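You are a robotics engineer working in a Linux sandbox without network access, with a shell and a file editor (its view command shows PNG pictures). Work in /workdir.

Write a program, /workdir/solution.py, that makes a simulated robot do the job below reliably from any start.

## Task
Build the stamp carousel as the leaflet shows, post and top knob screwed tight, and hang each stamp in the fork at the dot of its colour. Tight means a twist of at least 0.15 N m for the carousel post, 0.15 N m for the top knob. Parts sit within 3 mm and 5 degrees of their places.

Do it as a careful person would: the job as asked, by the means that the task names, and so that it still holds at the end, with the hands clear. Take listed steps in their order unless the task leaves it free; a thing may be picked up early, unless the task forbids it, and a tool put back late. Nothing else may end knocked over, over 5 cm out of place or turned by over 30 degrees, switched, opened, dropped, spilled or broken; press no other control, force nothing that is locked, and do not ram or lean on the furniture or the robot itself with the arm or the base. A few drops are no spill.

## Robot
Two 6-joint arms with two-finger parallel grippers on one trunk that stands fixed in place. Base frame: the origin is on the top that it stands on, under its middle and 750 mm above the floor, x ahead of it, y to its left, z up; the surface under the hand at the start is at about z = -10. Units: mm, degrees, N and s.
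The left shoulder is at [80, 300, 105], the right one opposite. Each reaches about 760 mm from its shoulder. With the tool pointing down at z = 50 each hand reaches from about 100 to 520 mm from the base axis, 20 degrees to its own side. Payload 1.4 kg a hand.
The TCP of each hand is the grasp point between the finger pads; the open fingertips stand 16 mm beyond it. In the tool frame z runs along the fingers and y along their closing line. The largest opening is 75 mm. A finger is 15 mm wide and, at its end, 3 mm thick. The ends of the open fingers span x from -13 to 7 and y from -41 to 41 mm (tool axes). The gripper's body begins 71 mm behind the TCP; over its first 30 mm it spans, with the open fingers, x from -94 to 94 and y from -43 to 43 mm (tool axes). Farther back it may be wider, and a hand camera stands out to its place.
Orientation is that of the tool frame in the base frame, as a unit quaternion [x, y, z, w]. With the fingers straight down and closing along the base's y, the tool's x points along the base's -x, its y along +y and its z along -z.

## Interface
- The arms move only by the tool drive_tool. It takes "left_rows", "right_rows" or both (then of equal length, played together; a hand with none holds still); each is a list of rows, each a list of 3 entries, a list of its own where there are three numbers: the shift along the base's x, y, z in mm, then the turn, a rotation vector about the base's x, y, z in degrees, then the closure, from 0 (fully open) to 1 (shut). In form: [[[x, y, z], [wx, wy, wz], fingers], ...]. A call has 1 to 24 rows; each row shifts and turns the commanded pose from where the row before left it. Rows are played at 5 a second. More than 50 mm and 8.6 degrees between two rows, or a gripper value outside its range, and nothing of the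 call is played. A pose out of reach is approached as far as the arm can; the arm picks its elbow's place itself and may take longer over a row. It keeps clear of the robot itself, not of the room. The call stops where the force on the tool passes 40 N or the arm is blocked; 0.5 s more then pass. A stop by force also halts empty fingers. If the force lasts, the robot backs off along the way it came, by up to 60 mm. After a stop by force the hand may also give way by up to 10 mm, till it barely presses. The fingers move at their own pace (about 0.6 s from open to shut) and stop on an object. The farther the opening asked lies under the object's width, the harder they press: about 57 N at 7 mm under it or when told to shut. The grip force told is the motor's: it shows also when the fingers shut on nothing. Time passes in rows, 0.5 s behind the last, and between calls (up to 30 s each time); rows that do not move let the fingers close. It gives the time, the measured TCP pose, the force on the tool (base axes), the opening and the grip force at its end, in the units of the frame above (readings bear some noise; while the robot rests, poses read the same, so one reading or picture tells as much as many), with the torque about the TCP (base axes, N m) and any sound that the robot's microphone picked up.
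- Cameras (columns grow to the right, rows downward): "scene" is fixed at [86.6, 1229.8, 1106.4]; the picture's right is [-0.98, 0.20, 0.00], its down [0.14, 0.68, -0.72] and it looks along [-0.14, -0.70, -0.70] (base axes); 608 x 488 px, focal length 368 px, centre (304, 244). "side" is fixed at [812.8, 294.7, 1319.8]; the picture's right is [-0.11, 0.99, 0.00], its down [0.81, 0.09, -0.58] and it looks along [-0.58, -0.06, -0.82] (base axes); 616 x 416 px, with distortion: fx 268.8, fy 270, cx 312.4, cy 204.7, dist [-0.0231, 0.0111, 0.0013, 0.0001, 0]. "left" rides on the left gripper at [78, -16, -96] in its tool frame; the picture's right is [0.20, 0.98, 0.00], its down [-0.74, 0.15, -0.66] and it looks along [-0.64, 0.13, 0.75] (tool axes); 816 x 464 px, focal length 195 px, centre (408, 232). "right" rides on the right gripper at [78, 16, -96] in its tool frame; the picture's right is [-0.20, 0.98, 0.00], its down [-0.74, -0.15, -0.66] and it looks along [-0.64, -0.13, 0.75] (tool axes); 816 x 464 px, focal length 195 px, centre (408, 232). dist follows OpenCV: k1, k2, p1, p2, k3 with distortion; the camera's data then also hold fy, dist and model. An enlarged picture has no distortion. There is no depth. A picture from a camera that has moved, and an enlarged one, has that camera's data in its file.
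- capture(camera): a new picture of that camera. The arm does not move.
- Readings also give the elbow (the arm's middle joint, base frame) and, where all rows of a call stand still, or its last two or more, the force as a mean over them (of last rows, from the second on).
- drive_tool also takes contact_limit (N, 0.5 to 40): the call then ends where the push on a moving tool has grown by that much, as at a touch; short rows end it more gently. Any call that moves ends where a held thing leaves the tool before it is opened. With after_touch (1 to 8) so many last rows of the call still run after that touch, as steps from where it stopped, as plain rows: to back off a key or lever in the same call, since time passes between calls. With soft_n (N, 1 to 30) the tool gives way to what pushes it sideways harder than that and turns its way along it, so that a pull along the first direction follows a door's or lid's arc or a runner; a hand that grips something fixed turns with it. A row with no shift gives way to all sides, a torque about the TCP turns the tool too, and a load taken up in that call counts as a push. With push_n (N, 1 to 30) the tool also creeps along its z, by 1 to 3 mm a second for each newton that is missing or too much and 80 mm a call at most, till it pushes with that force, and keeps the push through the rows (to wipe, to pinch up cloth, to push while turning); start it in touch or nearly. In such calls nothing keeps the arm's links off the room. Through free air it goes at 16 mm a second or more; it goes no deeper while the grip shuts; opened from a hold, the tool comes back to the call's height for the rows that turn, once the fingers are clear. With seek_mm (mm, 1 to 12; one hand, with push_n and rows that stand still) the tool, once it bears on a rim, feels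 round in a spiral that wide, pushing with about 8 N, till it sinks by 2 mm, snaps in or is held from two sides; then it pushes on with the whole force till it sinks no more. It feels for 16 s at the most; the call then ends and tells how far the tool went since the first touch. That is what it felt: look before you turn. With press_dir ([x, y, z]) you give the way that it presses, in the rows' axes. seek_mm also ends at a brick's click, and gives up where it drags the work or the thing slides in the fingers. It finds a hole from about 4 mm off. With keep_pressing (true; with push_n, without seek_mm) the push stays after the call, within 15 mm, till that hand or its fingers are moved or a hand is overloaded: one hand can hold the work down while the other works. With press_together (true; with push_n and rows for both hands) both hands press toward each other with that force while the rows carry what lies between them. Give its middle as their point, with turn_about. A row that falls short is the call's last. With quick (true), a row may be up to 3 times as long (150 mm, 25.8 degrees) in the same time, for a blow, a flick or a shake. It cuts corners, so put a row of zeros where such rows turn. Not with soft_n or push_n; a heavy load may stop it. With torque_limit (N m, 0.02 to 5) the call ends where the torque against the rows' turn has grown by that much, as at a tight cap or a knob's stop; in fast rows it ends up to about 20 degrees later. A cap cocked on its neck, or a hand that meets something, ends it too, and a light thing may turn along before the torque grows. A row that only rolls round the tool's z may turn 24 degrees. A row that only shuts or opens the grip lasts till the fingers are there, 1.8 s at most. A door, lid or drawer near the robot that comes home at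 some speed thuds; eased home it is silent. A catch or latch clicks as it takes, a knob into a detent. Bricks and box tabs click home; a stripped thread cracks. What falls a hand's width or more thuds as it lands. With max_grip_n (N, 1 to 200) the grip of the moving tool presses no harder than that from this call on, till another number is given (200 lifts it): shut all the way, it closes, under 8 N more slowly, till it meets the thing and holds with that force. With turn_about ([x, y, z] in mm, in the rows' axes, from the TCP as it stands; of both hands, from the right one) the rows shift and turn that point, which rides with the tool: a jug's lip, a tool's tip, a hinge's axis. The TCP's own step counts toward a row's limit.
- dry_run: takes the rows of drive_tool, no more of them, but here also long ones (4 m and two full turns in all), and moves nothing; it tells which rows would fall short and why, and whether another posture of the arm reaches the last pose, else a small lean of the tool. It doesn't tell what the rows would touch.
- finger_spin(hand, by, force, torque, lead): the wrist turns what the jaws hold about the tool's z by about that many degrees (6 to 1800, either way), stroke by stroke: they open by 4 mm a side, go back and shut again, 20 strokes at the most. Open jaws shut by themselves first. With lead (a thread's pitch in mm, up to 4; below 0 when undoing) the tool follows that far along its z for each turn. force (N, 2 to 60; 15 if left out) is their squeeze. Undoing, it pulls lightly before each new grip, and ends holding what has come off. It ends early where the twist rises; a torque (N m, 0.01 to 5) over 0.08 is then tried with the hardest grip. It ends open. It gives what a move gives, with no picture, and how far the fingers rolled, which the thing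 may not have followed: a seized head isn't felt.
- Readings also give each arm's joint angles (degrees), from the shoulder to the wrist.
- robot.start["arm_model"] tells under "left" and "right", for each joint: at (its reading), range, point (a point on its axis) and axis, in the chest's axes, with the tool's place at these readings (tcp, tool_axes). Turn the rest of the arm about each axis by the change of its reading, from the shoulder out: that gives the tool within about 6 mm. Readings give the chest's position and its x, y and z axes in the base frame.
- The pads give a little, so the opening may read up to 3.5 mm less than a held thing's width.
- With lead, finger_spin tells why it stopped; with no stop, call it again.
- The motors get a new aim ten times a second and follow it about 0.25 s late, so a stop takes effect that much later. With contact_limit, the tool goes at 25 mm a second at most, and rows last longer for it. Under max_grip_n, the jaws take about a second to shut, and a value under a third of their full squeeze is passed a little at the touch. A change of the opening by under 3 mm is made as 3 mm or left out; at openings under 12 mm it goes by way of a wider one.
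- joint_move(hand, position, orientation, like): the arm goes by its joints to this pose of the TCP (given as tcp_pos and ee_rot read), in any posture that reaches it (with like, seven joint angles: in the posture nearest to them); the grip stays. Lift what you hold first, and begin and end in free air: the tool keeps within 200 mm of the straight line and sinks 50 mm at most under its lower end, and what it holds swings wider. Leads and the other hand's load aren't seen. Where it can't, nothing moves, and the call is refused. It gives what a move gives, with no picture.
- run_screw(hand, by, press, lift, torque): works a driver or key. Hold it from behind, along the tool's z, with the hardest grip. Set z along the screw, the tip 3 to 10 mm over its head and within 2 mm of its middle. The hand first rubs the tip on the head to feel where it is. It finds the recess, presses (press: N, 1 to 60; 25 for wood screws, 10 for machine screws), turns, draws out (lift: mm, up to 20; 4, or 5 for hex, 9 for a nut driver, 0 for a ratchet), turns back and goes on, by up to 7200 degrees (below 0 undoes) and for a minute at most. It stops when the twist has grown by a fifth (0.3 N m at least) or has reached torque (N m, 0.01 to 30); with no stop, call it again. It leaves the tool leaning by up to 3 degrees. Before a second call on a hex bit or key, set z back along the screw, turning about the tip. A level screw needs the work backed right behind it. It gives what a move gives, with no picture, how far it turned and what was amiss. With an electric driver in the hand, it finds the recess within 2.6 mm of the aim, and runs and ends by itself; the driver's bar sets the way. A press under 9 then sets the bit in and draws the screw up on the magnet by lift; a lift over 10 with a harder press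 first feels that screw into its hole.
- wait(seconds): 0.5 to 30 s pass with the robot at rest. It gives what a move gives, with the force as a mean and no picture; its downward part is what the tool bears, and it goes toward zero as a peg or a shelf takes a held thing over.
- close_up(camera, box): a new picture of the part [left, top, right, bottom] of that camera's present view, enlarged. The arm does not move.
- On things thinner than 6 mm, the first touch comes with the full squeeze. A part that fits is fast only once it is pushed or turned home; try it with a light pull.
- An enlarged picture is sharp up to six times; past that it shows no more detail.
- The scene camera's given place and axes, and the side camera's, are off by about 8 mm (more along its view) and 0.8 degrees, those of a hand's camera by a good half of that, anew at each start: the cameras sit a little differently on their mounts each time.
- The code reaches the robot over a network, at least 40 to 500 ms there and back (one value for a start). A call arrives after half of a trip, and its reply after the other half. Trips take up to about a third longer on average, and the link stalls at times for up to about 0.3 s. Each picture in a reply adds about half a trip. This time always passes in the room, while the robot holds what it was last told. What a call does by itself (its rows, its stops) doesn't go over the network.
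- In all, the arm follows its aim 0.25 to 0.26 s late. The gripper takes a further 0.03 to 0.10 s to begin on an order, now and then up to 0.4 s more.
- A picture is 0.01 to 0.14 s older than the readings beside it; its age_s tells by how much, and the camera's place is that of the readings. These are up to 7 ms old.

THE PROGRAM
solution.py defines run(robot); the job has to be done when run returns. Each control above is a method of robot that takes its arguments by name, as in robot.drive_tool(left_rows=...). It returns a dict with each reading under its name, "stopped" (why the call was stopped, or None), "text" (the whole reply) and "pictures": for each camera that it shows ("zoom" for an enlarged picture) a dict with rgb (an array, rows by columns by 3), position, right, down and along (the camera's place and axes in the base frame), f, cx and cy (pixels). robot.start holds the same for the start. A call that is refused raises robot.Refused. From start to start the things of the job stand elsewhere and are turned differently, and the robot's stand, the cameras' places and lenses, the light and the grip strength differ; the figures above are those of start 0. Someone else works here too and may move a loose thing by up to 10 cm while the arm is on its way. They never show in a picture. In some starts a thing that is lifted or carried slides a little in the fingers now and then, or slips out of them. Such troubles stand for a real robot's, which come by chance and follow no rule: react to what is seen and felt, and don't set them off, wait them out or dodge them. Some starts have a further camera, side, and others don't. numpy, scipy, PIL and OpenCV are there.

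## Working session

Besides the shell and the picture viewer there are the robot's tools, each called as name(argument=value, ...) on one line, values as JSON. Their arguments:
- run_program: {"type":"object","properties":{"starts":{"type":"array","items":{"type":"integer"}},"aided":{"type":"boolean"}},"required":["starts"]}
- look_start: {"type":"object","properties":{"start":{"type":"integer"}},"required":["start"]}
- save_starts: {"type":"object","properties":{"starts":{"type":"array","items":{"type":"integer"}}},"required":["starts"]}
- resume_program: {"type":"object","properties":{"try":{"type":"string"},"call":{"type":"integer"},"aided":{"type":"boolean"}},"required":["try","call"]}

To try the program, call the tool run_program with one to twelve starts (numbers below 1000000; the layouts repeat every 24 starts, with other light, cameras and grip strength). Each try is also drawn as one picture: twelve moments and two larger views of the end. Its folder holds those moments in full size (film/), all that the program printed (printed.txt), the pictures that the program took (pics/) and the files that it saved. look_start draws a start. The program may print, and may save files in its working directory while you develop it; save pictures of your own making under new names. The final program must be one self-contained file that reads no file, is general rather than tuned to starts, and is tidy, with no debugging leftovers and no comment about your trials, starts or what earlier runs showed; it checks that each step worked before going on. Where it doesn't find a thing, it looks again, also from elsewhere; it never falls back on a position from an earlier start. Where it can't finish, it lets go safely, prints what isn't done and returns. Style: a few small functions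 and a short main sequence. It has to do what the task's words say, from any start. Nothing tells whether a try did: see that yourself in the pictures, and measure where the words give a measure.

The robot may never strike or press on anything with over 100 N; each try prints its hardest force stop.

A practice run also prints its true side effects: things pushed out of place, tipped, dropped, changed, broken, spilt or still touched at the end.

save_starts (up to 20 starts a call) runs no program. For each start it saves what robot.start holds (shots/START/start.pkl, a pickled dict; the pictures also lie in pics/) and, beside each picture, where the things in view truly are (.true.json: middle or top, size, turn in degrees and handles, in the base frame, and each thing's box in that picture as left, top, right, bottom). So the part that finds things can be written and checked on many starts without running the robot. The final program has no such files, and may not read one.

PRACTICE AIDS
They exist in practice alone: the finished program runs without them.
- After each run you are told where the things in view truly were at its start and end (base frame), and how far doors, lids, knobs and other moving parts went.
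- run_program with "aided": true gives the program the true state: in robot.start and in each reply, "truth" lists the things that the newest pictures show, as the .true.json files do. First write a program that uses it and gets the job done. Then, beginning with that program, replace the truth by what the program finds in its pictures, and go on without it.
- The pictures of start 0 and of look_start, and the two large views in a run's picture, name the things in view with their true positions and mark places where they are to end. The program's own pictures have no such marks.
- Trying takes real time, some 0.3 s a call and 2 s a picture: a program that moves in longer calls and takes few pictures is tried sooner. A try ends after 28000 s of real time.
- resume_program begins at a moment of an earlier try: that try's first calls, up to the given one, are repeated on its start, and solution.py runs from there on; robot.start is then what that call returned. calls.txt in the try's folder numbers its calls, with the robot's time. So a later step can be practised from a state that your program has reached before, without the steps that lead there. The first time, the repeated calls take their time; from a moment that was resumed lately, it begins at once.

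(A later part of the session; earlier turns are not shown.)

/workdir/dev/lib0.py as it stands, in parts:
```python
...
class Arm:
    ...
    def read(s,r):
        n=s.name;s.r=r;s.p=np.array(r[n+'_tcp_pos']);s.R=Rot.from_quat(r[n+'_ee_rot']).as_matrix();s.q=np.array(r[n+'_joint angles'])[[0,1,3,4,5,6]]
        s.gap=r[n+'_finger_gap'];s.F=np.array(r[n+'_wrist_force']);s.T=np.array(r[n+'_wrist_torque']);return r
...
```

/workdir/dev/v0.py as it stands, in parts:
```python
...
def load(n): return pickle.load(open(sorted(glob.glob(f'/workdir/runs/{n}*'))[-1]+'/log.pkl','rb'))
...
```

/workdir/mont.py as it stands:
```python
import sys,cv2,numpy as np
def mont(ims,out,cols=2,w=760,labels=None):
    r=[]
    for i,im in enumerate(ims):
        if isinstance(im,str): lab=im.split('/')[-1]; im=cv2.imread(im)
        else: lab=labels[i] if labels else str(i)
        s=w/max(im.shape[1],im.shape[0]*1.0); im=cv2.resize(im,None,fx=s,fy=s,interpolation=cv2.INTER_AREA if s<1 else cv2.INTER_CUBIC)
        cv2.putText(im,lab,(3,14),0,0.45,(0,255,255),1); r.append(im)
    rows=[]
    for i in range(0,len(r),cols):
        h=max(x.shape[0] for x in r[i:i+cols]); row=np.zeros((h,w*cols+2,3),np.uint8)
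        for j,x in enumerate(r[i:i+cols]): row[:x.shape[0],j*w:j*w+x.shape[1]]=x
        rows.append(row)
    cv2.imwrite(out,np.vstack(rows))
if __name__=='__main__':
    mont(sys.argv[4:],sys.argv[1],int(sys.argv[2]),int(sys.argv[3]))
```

View /workdir/pics/plan0.png

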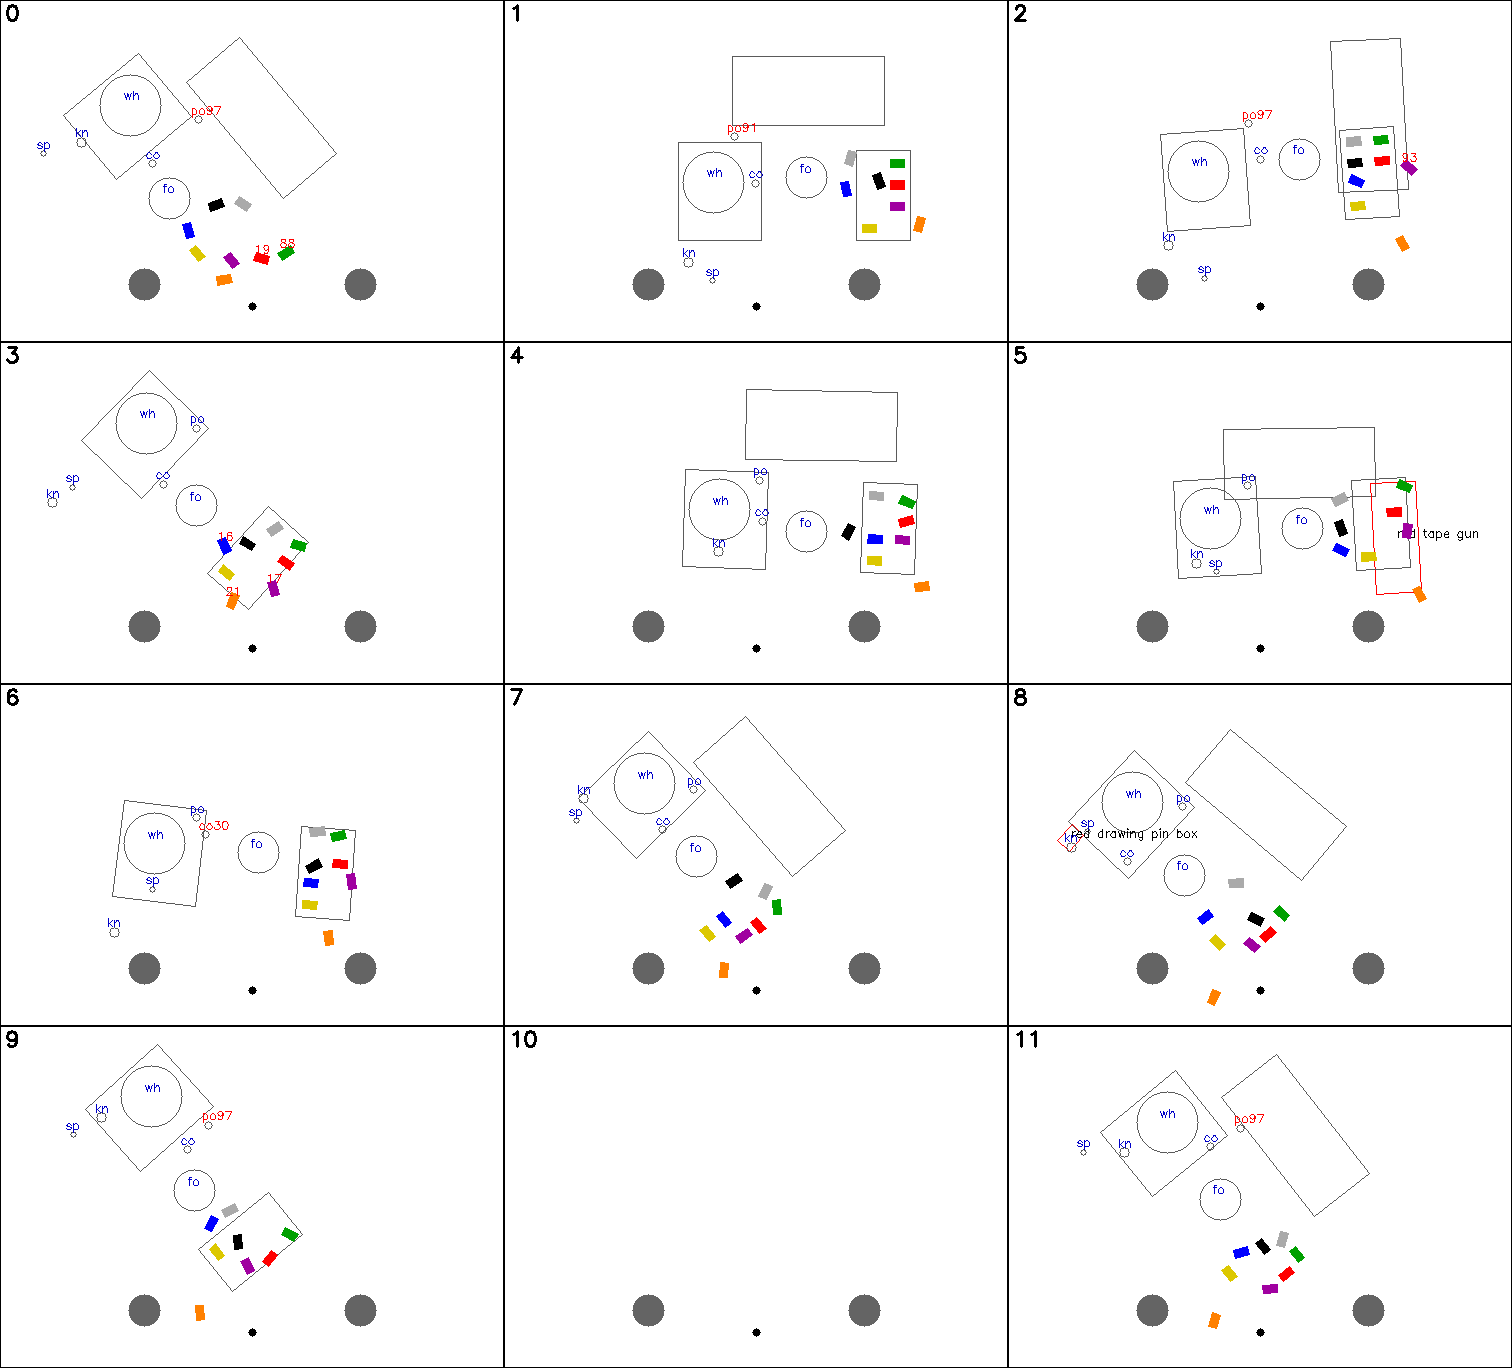

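View /workdir/pics/plan1.png

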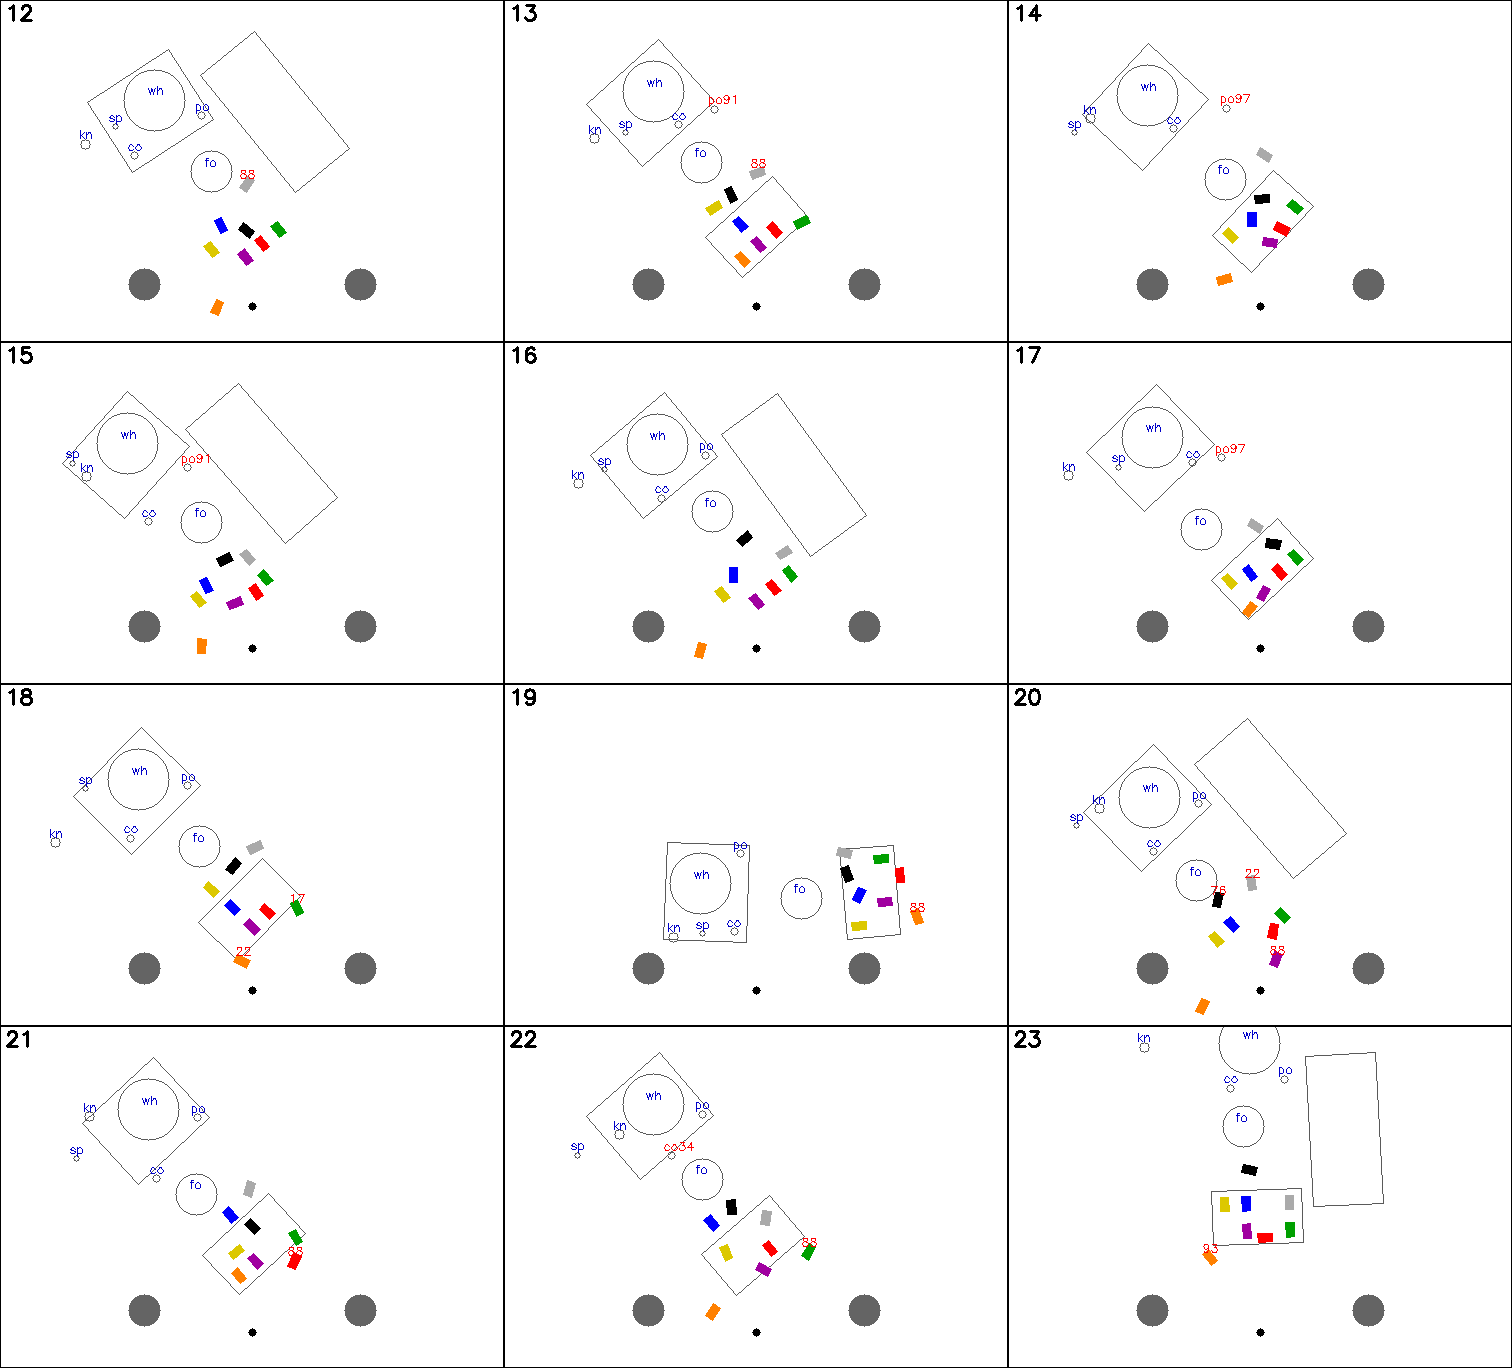

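```bash
cd /workdir && python3 mont.py pics/m.png 4 480 runs/004_start0/pics/0{51_left,52_zoom,53_zoom,54_zoom,55_zoom,56_zoom,59_left,60_zoom,61_zoom,62_zoom,64_left,65_zoom,66_zoom,69_left,70_zoom,71_zoom,75_left,76_zoom,77_zoom,78_zoom}.png; python3 mont.py pics/m2.png 4 480 runs/010_start53/pics/0{02,03,04,05,07,08,11,15,16,17,18,19,22,23,24,25,26,27,33,34}_zoom.png
```

```text
(no output)
```

View /workdir/pics/m.png

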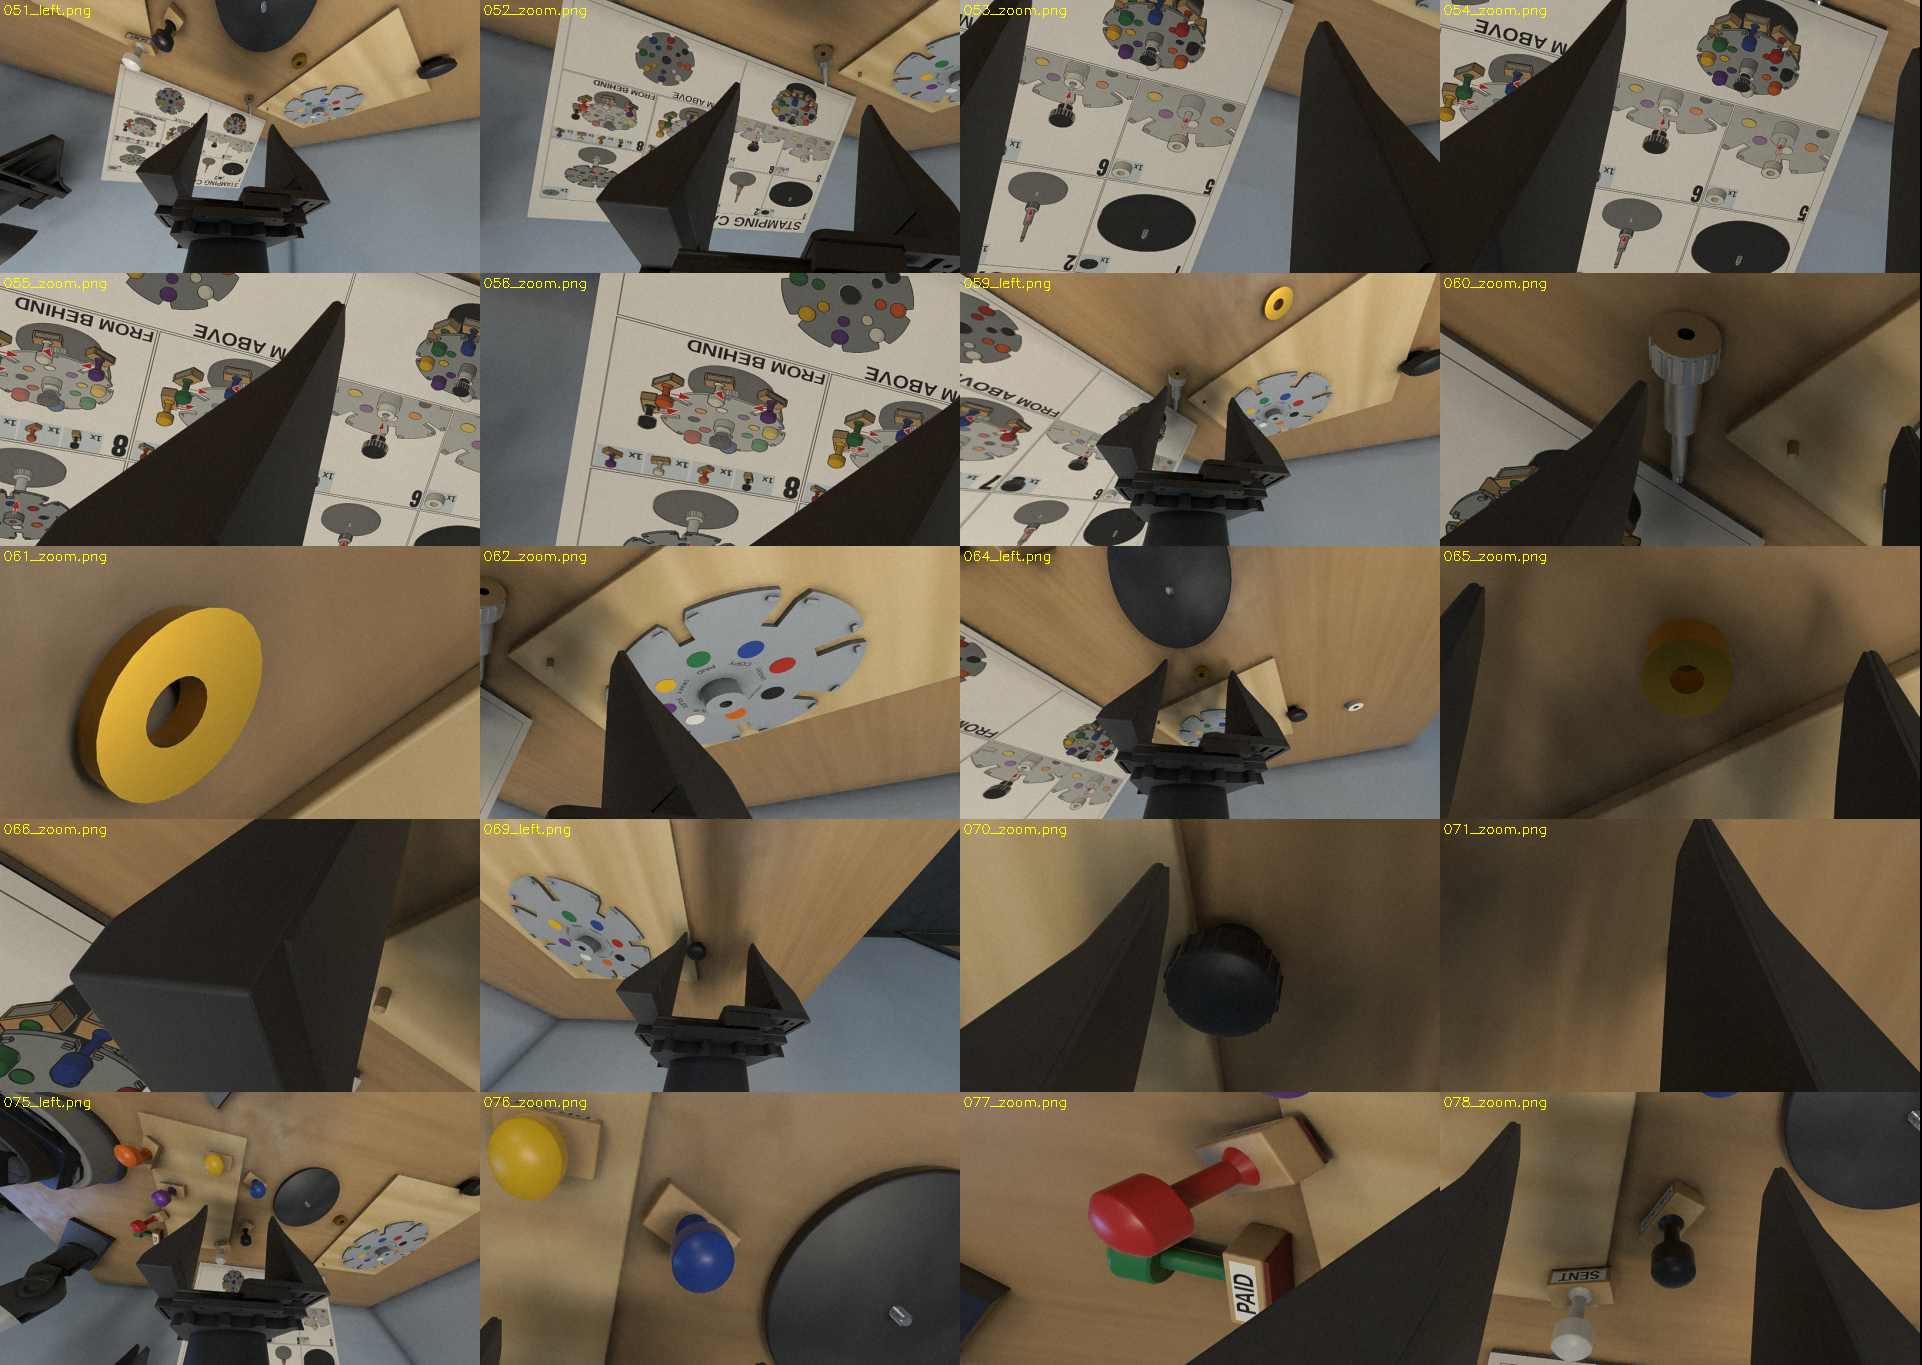

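View /workdir/pics/m2.png

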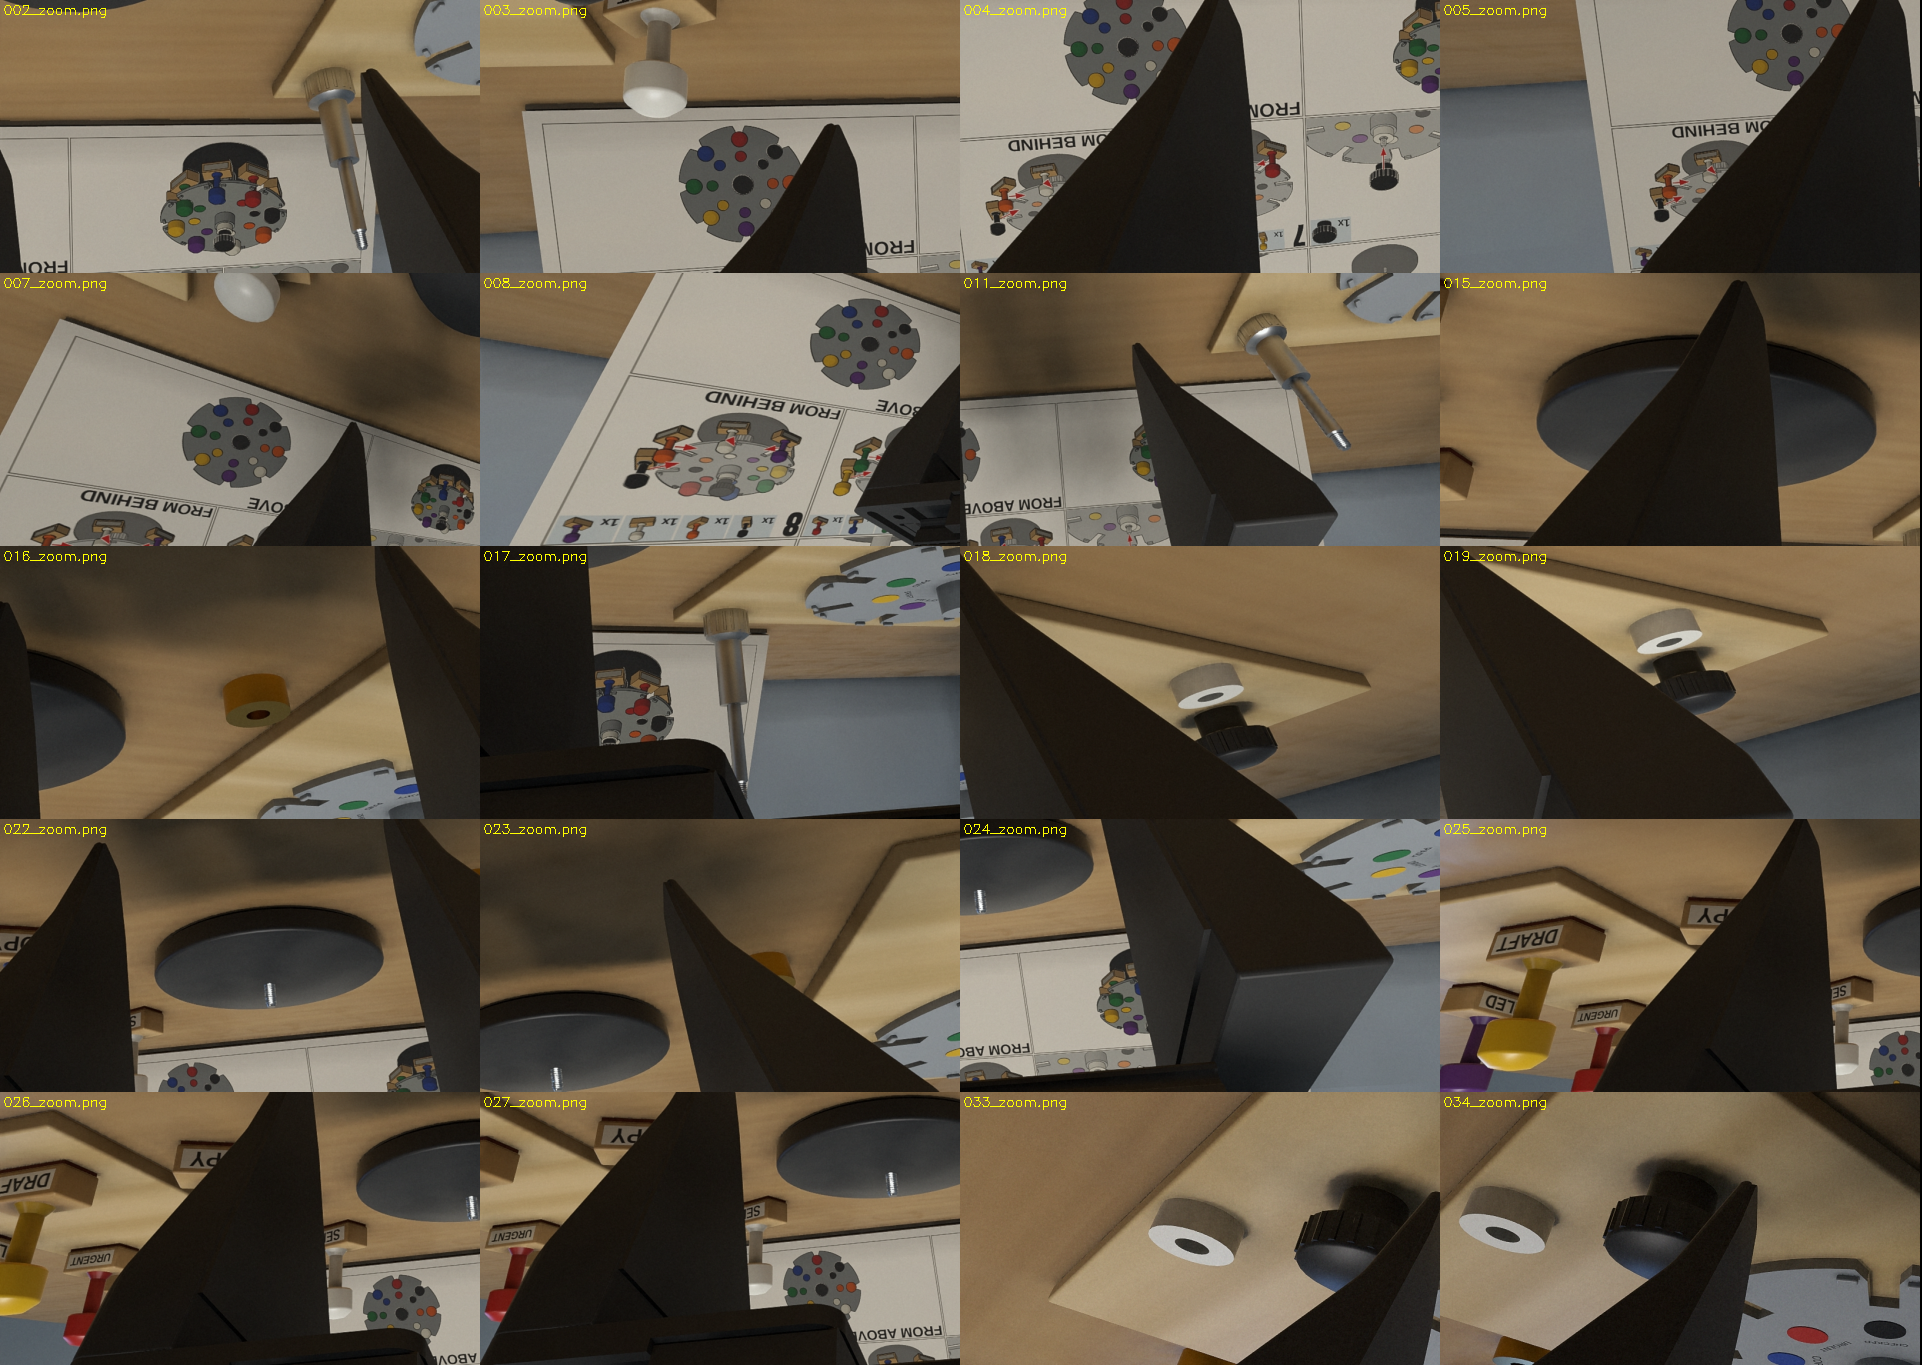

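```bash
cd /workdir && cat dev/e4.py; ls runs/009_start3; python3 - <<'E'
import pickle
L=pickle.load(open('/workdir/runs/009_start3/log.pkl','rb'));print(len(L));print(L[5])
d=pickle.load(open('/workdir/shots/0/start.pkl','rb'));print(d.keys());print(d['text'][:1500])
E
```

```text
def run(robot):
    rng=np.random.default_rng(1)
    L=Arm(robot,'left')
    def do(tag,qs,**kw):
        q0=ik(1,L.p,L.R);L.play([fk(1,q)[:2] for q in qs],**kw)
        LOG.append(dict(tag=tag,q0=q0,c=qs[-1],q=ik(1,L.p,L.R),p=L.p,cp=L.cp,F=L.F,T=L.T,n=len(qs),t=L.r['clock'],rt=time.time()))
    try:
        for p,R in(([300,200,100],toolR(-20,90)),([470,330,80],toolR(0,85,40)),([200,200,120],toolR(-30,90,-50))):
            L.go(p,R);qb=ik(1,np.array(p,float),R);q=qb
            for k in range(24):
                q1=qb+rng.uniform(-2.5,2.5,6)*[1,1,1,1.5,1.5,2];n=int(rng.choice([2,4,8]))
                do('rand',[q+(q1-q)*(i+1)/n for i in range(n)]);q=q1
            for sg in(1,-1):
                for k in range(14):
                    q=q+sg*np.array([.15,.15,-.15,.3,.3,.4]);do('creep',[q])
            for hold in(1,2):
              for amp in(1,1.6):
                for k in range(4):
                    q1=qb+rng.uniform(-2,2,6);do('pre',[(q+q1)/2,q1]);q=q1
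                    A=amp*np.array([.8,.8,-.8,1.6,1.6,2.]);m=22//hold
                    do(f'dither{hold}_{amp}',[q+A*(-1)**i*(1-i/m) for i in range(m) for _ in range(hold)]+[q])
            r=L.read(robot.joint_move(hand='left',position=list(map(float,p)),orientation=Rot.from_matrix(R).as_quat().tolist()));L.cp,L.cR=np.array(p,float),R
            print(L.p-p,rotvec(L.R@R.T),L.F,L.extra(),r['clock'])
            do('after',[qb]);print(L.p-p,L.F,L.r['clock'])
    finally: save()
calls.txt
film
film.png
log.pkl
log.txt
pics
printed.txt
solution.py
255
{'tag': 'rand', 'q0': array([ 23.00493838,   7.24709211, 101.76610949,  72.9628986 ,
        91.12586866,  -0.51689579]), 'c': array([ 23.62416984,   7.77389689, 104.69478648,  66.72976824,
        90.21441947,   1.8341131 ]), 'q': array([ 23.32420276,   7.21110517, 103.90448499,  67.7489322 ,
        90.71433373,   1.05690201]), 'p': array([303. , 196.6,  93.5]), 'cp': array([301.95477928, 193.31319695,  87.48953032]), 'F': array([ 2.3, -0.4,  3.5]), 'T': array([ 0.11,  0.01, -0.07]), 'n': 4, 't': 10.2, 'rt': 1799013962.1136072}
dict_keys(['stopped', 'text', 'clock', 'left_tcp_pos', 'left_ee_rot', 'left_wrist_force', 'left_wrist_torque', 'left_finger_gap', 'left_finger_force', 'left_joint angles', 'left_elbow', 'right_tcp_pos', 'right_ee_rot', 'right_wrist_force', 'right_wrist_torque', 'right_finger_gap', 'right_finger_force', 'right_joint angles', 'right_elbow', 'chest position', 'chest axes', 'pictures', 'arm_model'])
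clock: 0.0
left_tcp_pos: [397.5, 293.5, 117.3]
left_ee_rot: [-0.004, 1.0, -0.006, -0.006]
left_wrist_force: [0.0, -0.7, -0.1]
left_wrist_torque: [-0.04, 0.0, 0.0]
left_finger_gap: 75.0
left_finger_force: 0.1
left_joint angles: [0.6, 25.2, 0.0, 75.5, 80.0, 89.3, 1.1]
left_elbow: [193.0, 299.0, 343.9]
right_tcp_pos: [302.5, -242.2, 179.1]
right_ee_rot: [-0.003, 0.968, 0.066, 0.243]
right_wrist_force: [0.2, -0.9, 0.5]
right_wrist_torque: [0.02, 0.0, 0.04]
right_finger_gap: 75.0
right_finger_force: 0.0
right_joint angles: [9.8, -21.1, 0.0, 111.4, 60.6, 87.3, 10.1]
right_elbow: [-14.0, -312.9, 350.9]
chest position: [0.0, -0.1, 104.9]
chest axes: [[1.0, 0.0, 0.0], [0.0, 1.0, 0.0], [0.0, 0.0, 1.0]]
```

```bash
cd /workdir && cat > src/10_geom.py <<'E'
"""Builds the stamp carousel and hangs the stamps, guided by the hand cameras.

Poses are 4x4 matrices in a frame like the base frame, but with the desk top at z = 0.
A part's own frame has its origin in the middle of its underside and z along its axis.
Lengths are in mm and angles in degrees.
"""
import cv2
import numpy as np
from scipy import ndimage
from scipy.optimize import least_squares
from scipy.spatial.transform import Rotation

EX, EY, EZ = AXES = np.eye(3)


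class Trouble(Exception):
    """A step did not work out."""


# ---------------------------------------------------------------- geometry

def norm(v):
    return np.sqrt(np.einsum("...i,...i", v, v))


def unit(v):
    return v / (norm(v)[..., None] + 1e-12)


def pose(position=(0, 0, 0), turn=(0, 0, 0)):
    """Poses from positions and rotation vectors."""
    position, turn = np.broadcast_arrays(position, turn)
    matrices = Rotation.from_rotvec(np.radians(turn).reshape(-1, 3)).as_matrix()
    T = np.zeros(turn.shape[:-1] + (4, 4))
    T[..., :3, :3], T[..., :3, 3], T[..., 3, 3] = matrices.reshape(turn.shape + (3,)), position, 1
    return T


def turned(axis, angle, position=(0, 0, 0)):
    return pose(position, np.multiply.outer(angle, axis))


def lifted(T, height):
    return pose(np.multiply.outer(height, EZ)) @ T


def inv(T):
    return np.linalg.inv(T)


def apply(T, points):
    return np.asarray(points) @ T[:3, :3].T + T[:3, 3]


def nudged(T, twist):
    """T shifted by twist[:3] and turned about its own origin by twist[3:]."""
    out = pose(turn=twist[..., 3:]) @ T
    out[..., :3, 3] = T[..., :3, 3] + twist[..., :3]
    return out


def twist_between(A, B):
    turn = Rotation.from_matrix((B @ inv(A))[..., :3, :3]).as_rotvec(degrees=True)
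    return np.concatenate([B[..., :3, 3] - A[..., :3, 3], turn], -1)


def aligned(T, axis=EZ):
    """T with its z turned onto an axis the short way."""
    cross = np.cross(T[:3, 2], axis)
    angle = np.degrees(np.arctan2(norm(cross), T[:3, 2] @ axis))
    return nudged(T, np.r_[0, 0, 0, angle * unit(cross + 1e-9 * T[:3, 0])])


def lean(T):
    return np.degrees(np.arccos(np.clip(T[..., 2, 2], -1, 1)))


def heading(angle):
    a = np.radians(angle)
    return np.stack([np.cos(a), np.sin(a), 0 * a], -1)


def bearing(v):
    return np.degrees(np.arctan2(v[..., 1], v[..., 0]))


def wrap(angle):
    return (angle + 180) % 360 - 180


def grid(*axes):
    return np.stack(np.meshgrid(*axes, indexing="ij"), -1).reshape(-1, len(axes)).astype(float)


def segments(corners, step):
    """Points along a polyline, with its direction at each."""
    corners = np.asarray(corners, float)
    points, along = [], []
    for a, b in zip(corners, corners[1:]):
        n = max(1, int(norm(b - a) / step))
        points.append(a + np.outer((np.arange(n) + .5) / n, b - a))
        along.append(np.tile(unit(b - a), (n, 1)))
    return np.vstack(points), np.vstack(along)


def circle(centre, radius, step):
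    angles = np.linspace(0, 360, max(12, int(6.3 * radius / step)), endpoint=False)
    return centre + radius * heading(angles), heading(angles + 90)


def joined(edges):
    return tuple(np.vstack(column) for column in zip(*edges))


E
cat > src/15_kin.py <<'E'
# ---------------------------------------------------------------- kinematics

JOINTS = [((0, 0, 0), EZ), ((20, 0, 0), EY), ((0, 0, 264), EY),
          ((245, 0, 60), EY), ((74, 0, 0), EZ), ((0, 0, 0), EX)]
FLANGE = pose((166.3, 0, -44), (0, 90, 0))
LOWEST = np.array([-140, -80, -58, -85, -85, -116])
HIGHEST = np.array([140, 110, 82, 86, 85, 116])
MASSES = [(0, (0, 0, 0)), (1.3, (0, 0, 132)), (1, (122, 0, 30)),
          (.45, (74, 0, 0)), (.9, (56, 0, 0)), (.2, (86, 0, -44))]


def links(q):
    """The poses of the six links and of the tool, from the shoulder's mount."""
    T, frames = np.eye(4), []
    for angle, (offset, axis) in zip(np.moveaxis(q, -1, 0), JOINTS):
        T = T @ turned(axis, angle, offset)
        frames.append(T)
    return frames + [T @ FLANGE]


def joints(T):
    """The angles that give a tool pose; the elbow comes out straight where it is too far."""
    W = T @ inv(FLANGE)
    wrist = W[..., :3, 3]
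    swing = bearing(wrist)
    R = turned(EZ, -swing) @ W
    pitch = np.arctan2(-R[..., 2, 0], R[..., 0, 0])
    yaw = np.arcsin(np.clip(R[..., 1, 0], -1, 1))
    roll = np.arctan2(-R[..., 1, 2], R[..., 1, 1])
    out = norm(wrist[..., :2]) - 20 - 74 * np.cos(pitch)
    up = wrist[..., 2] + 74 * np.sin(pitch)
    upper, fore = 264, np.hypot(245, 60)
    bend = np.arccos(np.clip((out ** 2 + up ** 2 - upper ** 2 - fore ** 2) / (2 * upper * fore), -1, 1))
    shoulder = np.arctan2(out, up) - np.arctan2(fore * np.sin(bend), upper + fore * np.cos(bend))
    elbow = bend - np.arctan2(245, 60)
    angles = np.radians(swing), shoulder, elbow, pitch - shoulder - elbow, yaw, roll
    return np.degrees(np.stack(angles, -1))


def slack(q):
    return np.minimum(q - LOWEST, HIGHEST - q).min(-1)


def torques(frames, point, force, carried_by=6):
    """The joints' torques (N m) under a force at a point."""
    moments = [(np.cross(point - T[..., :3, 3], force) * (T[..., :3, :3] @ axis)).sum(-1)
               for T, (_, axis) in zip(frames, JOINTS)]
    return np.stack(moments, -1) / 1000 * (np.arange(6) < carried_by)


def weight(q):
    frames = links(q)
    return sum(torques(frames, frames[i][..., :3, :] @ (*centre, 1), -9.81 * mass * EZ, i + 1)
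               for i, (mass, centre) in enumerate(MASSES) if mass)


E
cat > dev/b1.py <<'E'
exec(open('/workdir/src/10_geom.py').read());exec(open('/workdir/src/15_kin.py').read())
import pickle
np.set_printoptions(precision=2,suppress=True,linewidth=200)
cv=lambda q:np.array([-q[0],q[1],q[2]-90,q[3],q[4]-90,-q[5]])
for run in('009_start3','009_start17'):
    L=[l for l in pickle.load(open(f'/workdir/runs/{run}/log.pkl','rb')) if l['tag']=='rand']
    P=[];TAU=[];S=[];W=[]
    for l in L:
        q=cv(l['q']);fr=links(q);assert abs(joints(fr[-1])-q).max()<1e-6 and norm(fr[-1][:3,3]+[60,300,105]-l['p'])<.01
        TAU.append(torques(fr,fr[-1][:3,3],l['F'])+[l['T']@T[:3,:3]@a for T,(_,a) in zip(fr,JOINTS)]);P.append(cv(l['c'])-q);S.append(q-cv(l['q0']));W.append(weight(q))
    P,TAU,S,W=map(np.array,(P,TAU,S,W))
    print('K Nm/rad',np.array([np.polyfit(np.radians(P[:,i]),-TAU[:,i],1) for i in range(6)]).T)
    for k in range(3):
        s=slice(24*k,24*k+24);up=np.array([np.median(P[s,i][S[s,i]>.3]) for i in range(6)]);dn=np.array([np.median(P[s,i][S[s,i]<-.3]) for i in range(6)])
        sd=np.array([np.std(P[s,i][S[s,i]>.3]) for i in range(6)])
        print('W',W[s].mean(0),'d',(up-dn)/2,'b',(up+dn)/2,'sd',sd)
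E
python3 dev/b1.py
```

```text
K Nm/rad [[40.2  -1.24 93.21 23.53  0.58  3.49]
 [ 0.   -0.17 -0.13 -0.01 -0.03 -0.01]]
W [ 0.    6.05  4.95 -0.09 -0.01 -0.  ] d [0.51 0.96 0.96 0.88 0.86 0.93] b [ 0.04 -0.15 -0.15 -0.1  -0.    0.01] sd [0.13 0.11 0.33 0.24 0.1  0.21]
W [ 0.    9.92  5.16  0.09 -0.06 -0.  ] d [0.45 1.4  0.88 0.65 0.86 0.91] b [-0.12 -0.42 -0.06 -0.12  0.06 -0.03] sd [0.18 0.24 0.29 0.48 0.12 0.36]
W [ 0.    2.78  4.98 -0.09  0.06 -0.  ] d [0.44 0.59 1.02 0.8  0.8  0.96] b [ 0.13 -0.16 -0.01 -0.12 -0.08  0.02] sd [0.17 0.22 0.13 0.42 0.24 0.16]
K Nm/rad [[ 47.27  -2.48 111.96  11.23   2.32   4.77]
 [ -0.04  -0.17   0.15  -0.01  -0.03  -0.01]]
W [ 0.    6.05  4.95 -0.09 -0.01 -0.  ] d [0.31 1.15 0.88 0.81 0.83 0.92] b [-0.03 -0.32 -0.1   0.   -0.1   0.1 ] sd [0.1  0.25 0.09 0.22 0.14 0.55]
W [ 0.    9.91  5.16  0.09 -0.05 -0.  ] d [0.3  1.71 0.7  0.68 0.79 1.  ] b [-0.02 -0.31 -0.24 -0.    0.09  0.05] sd [0.09 0.49 0.22 0.34 0.11 0.37]
W [ 0.    2.79  4.98 -0.09  0.06 -0.  ] d [0.34 0.67 0.97 0.83 0.85 1.04] b [ 0.12 -0.21 -0.14  0.01 -0.04  0.11] sd [0.15 0.11 0.19 0.2  0.16 0.18]
```

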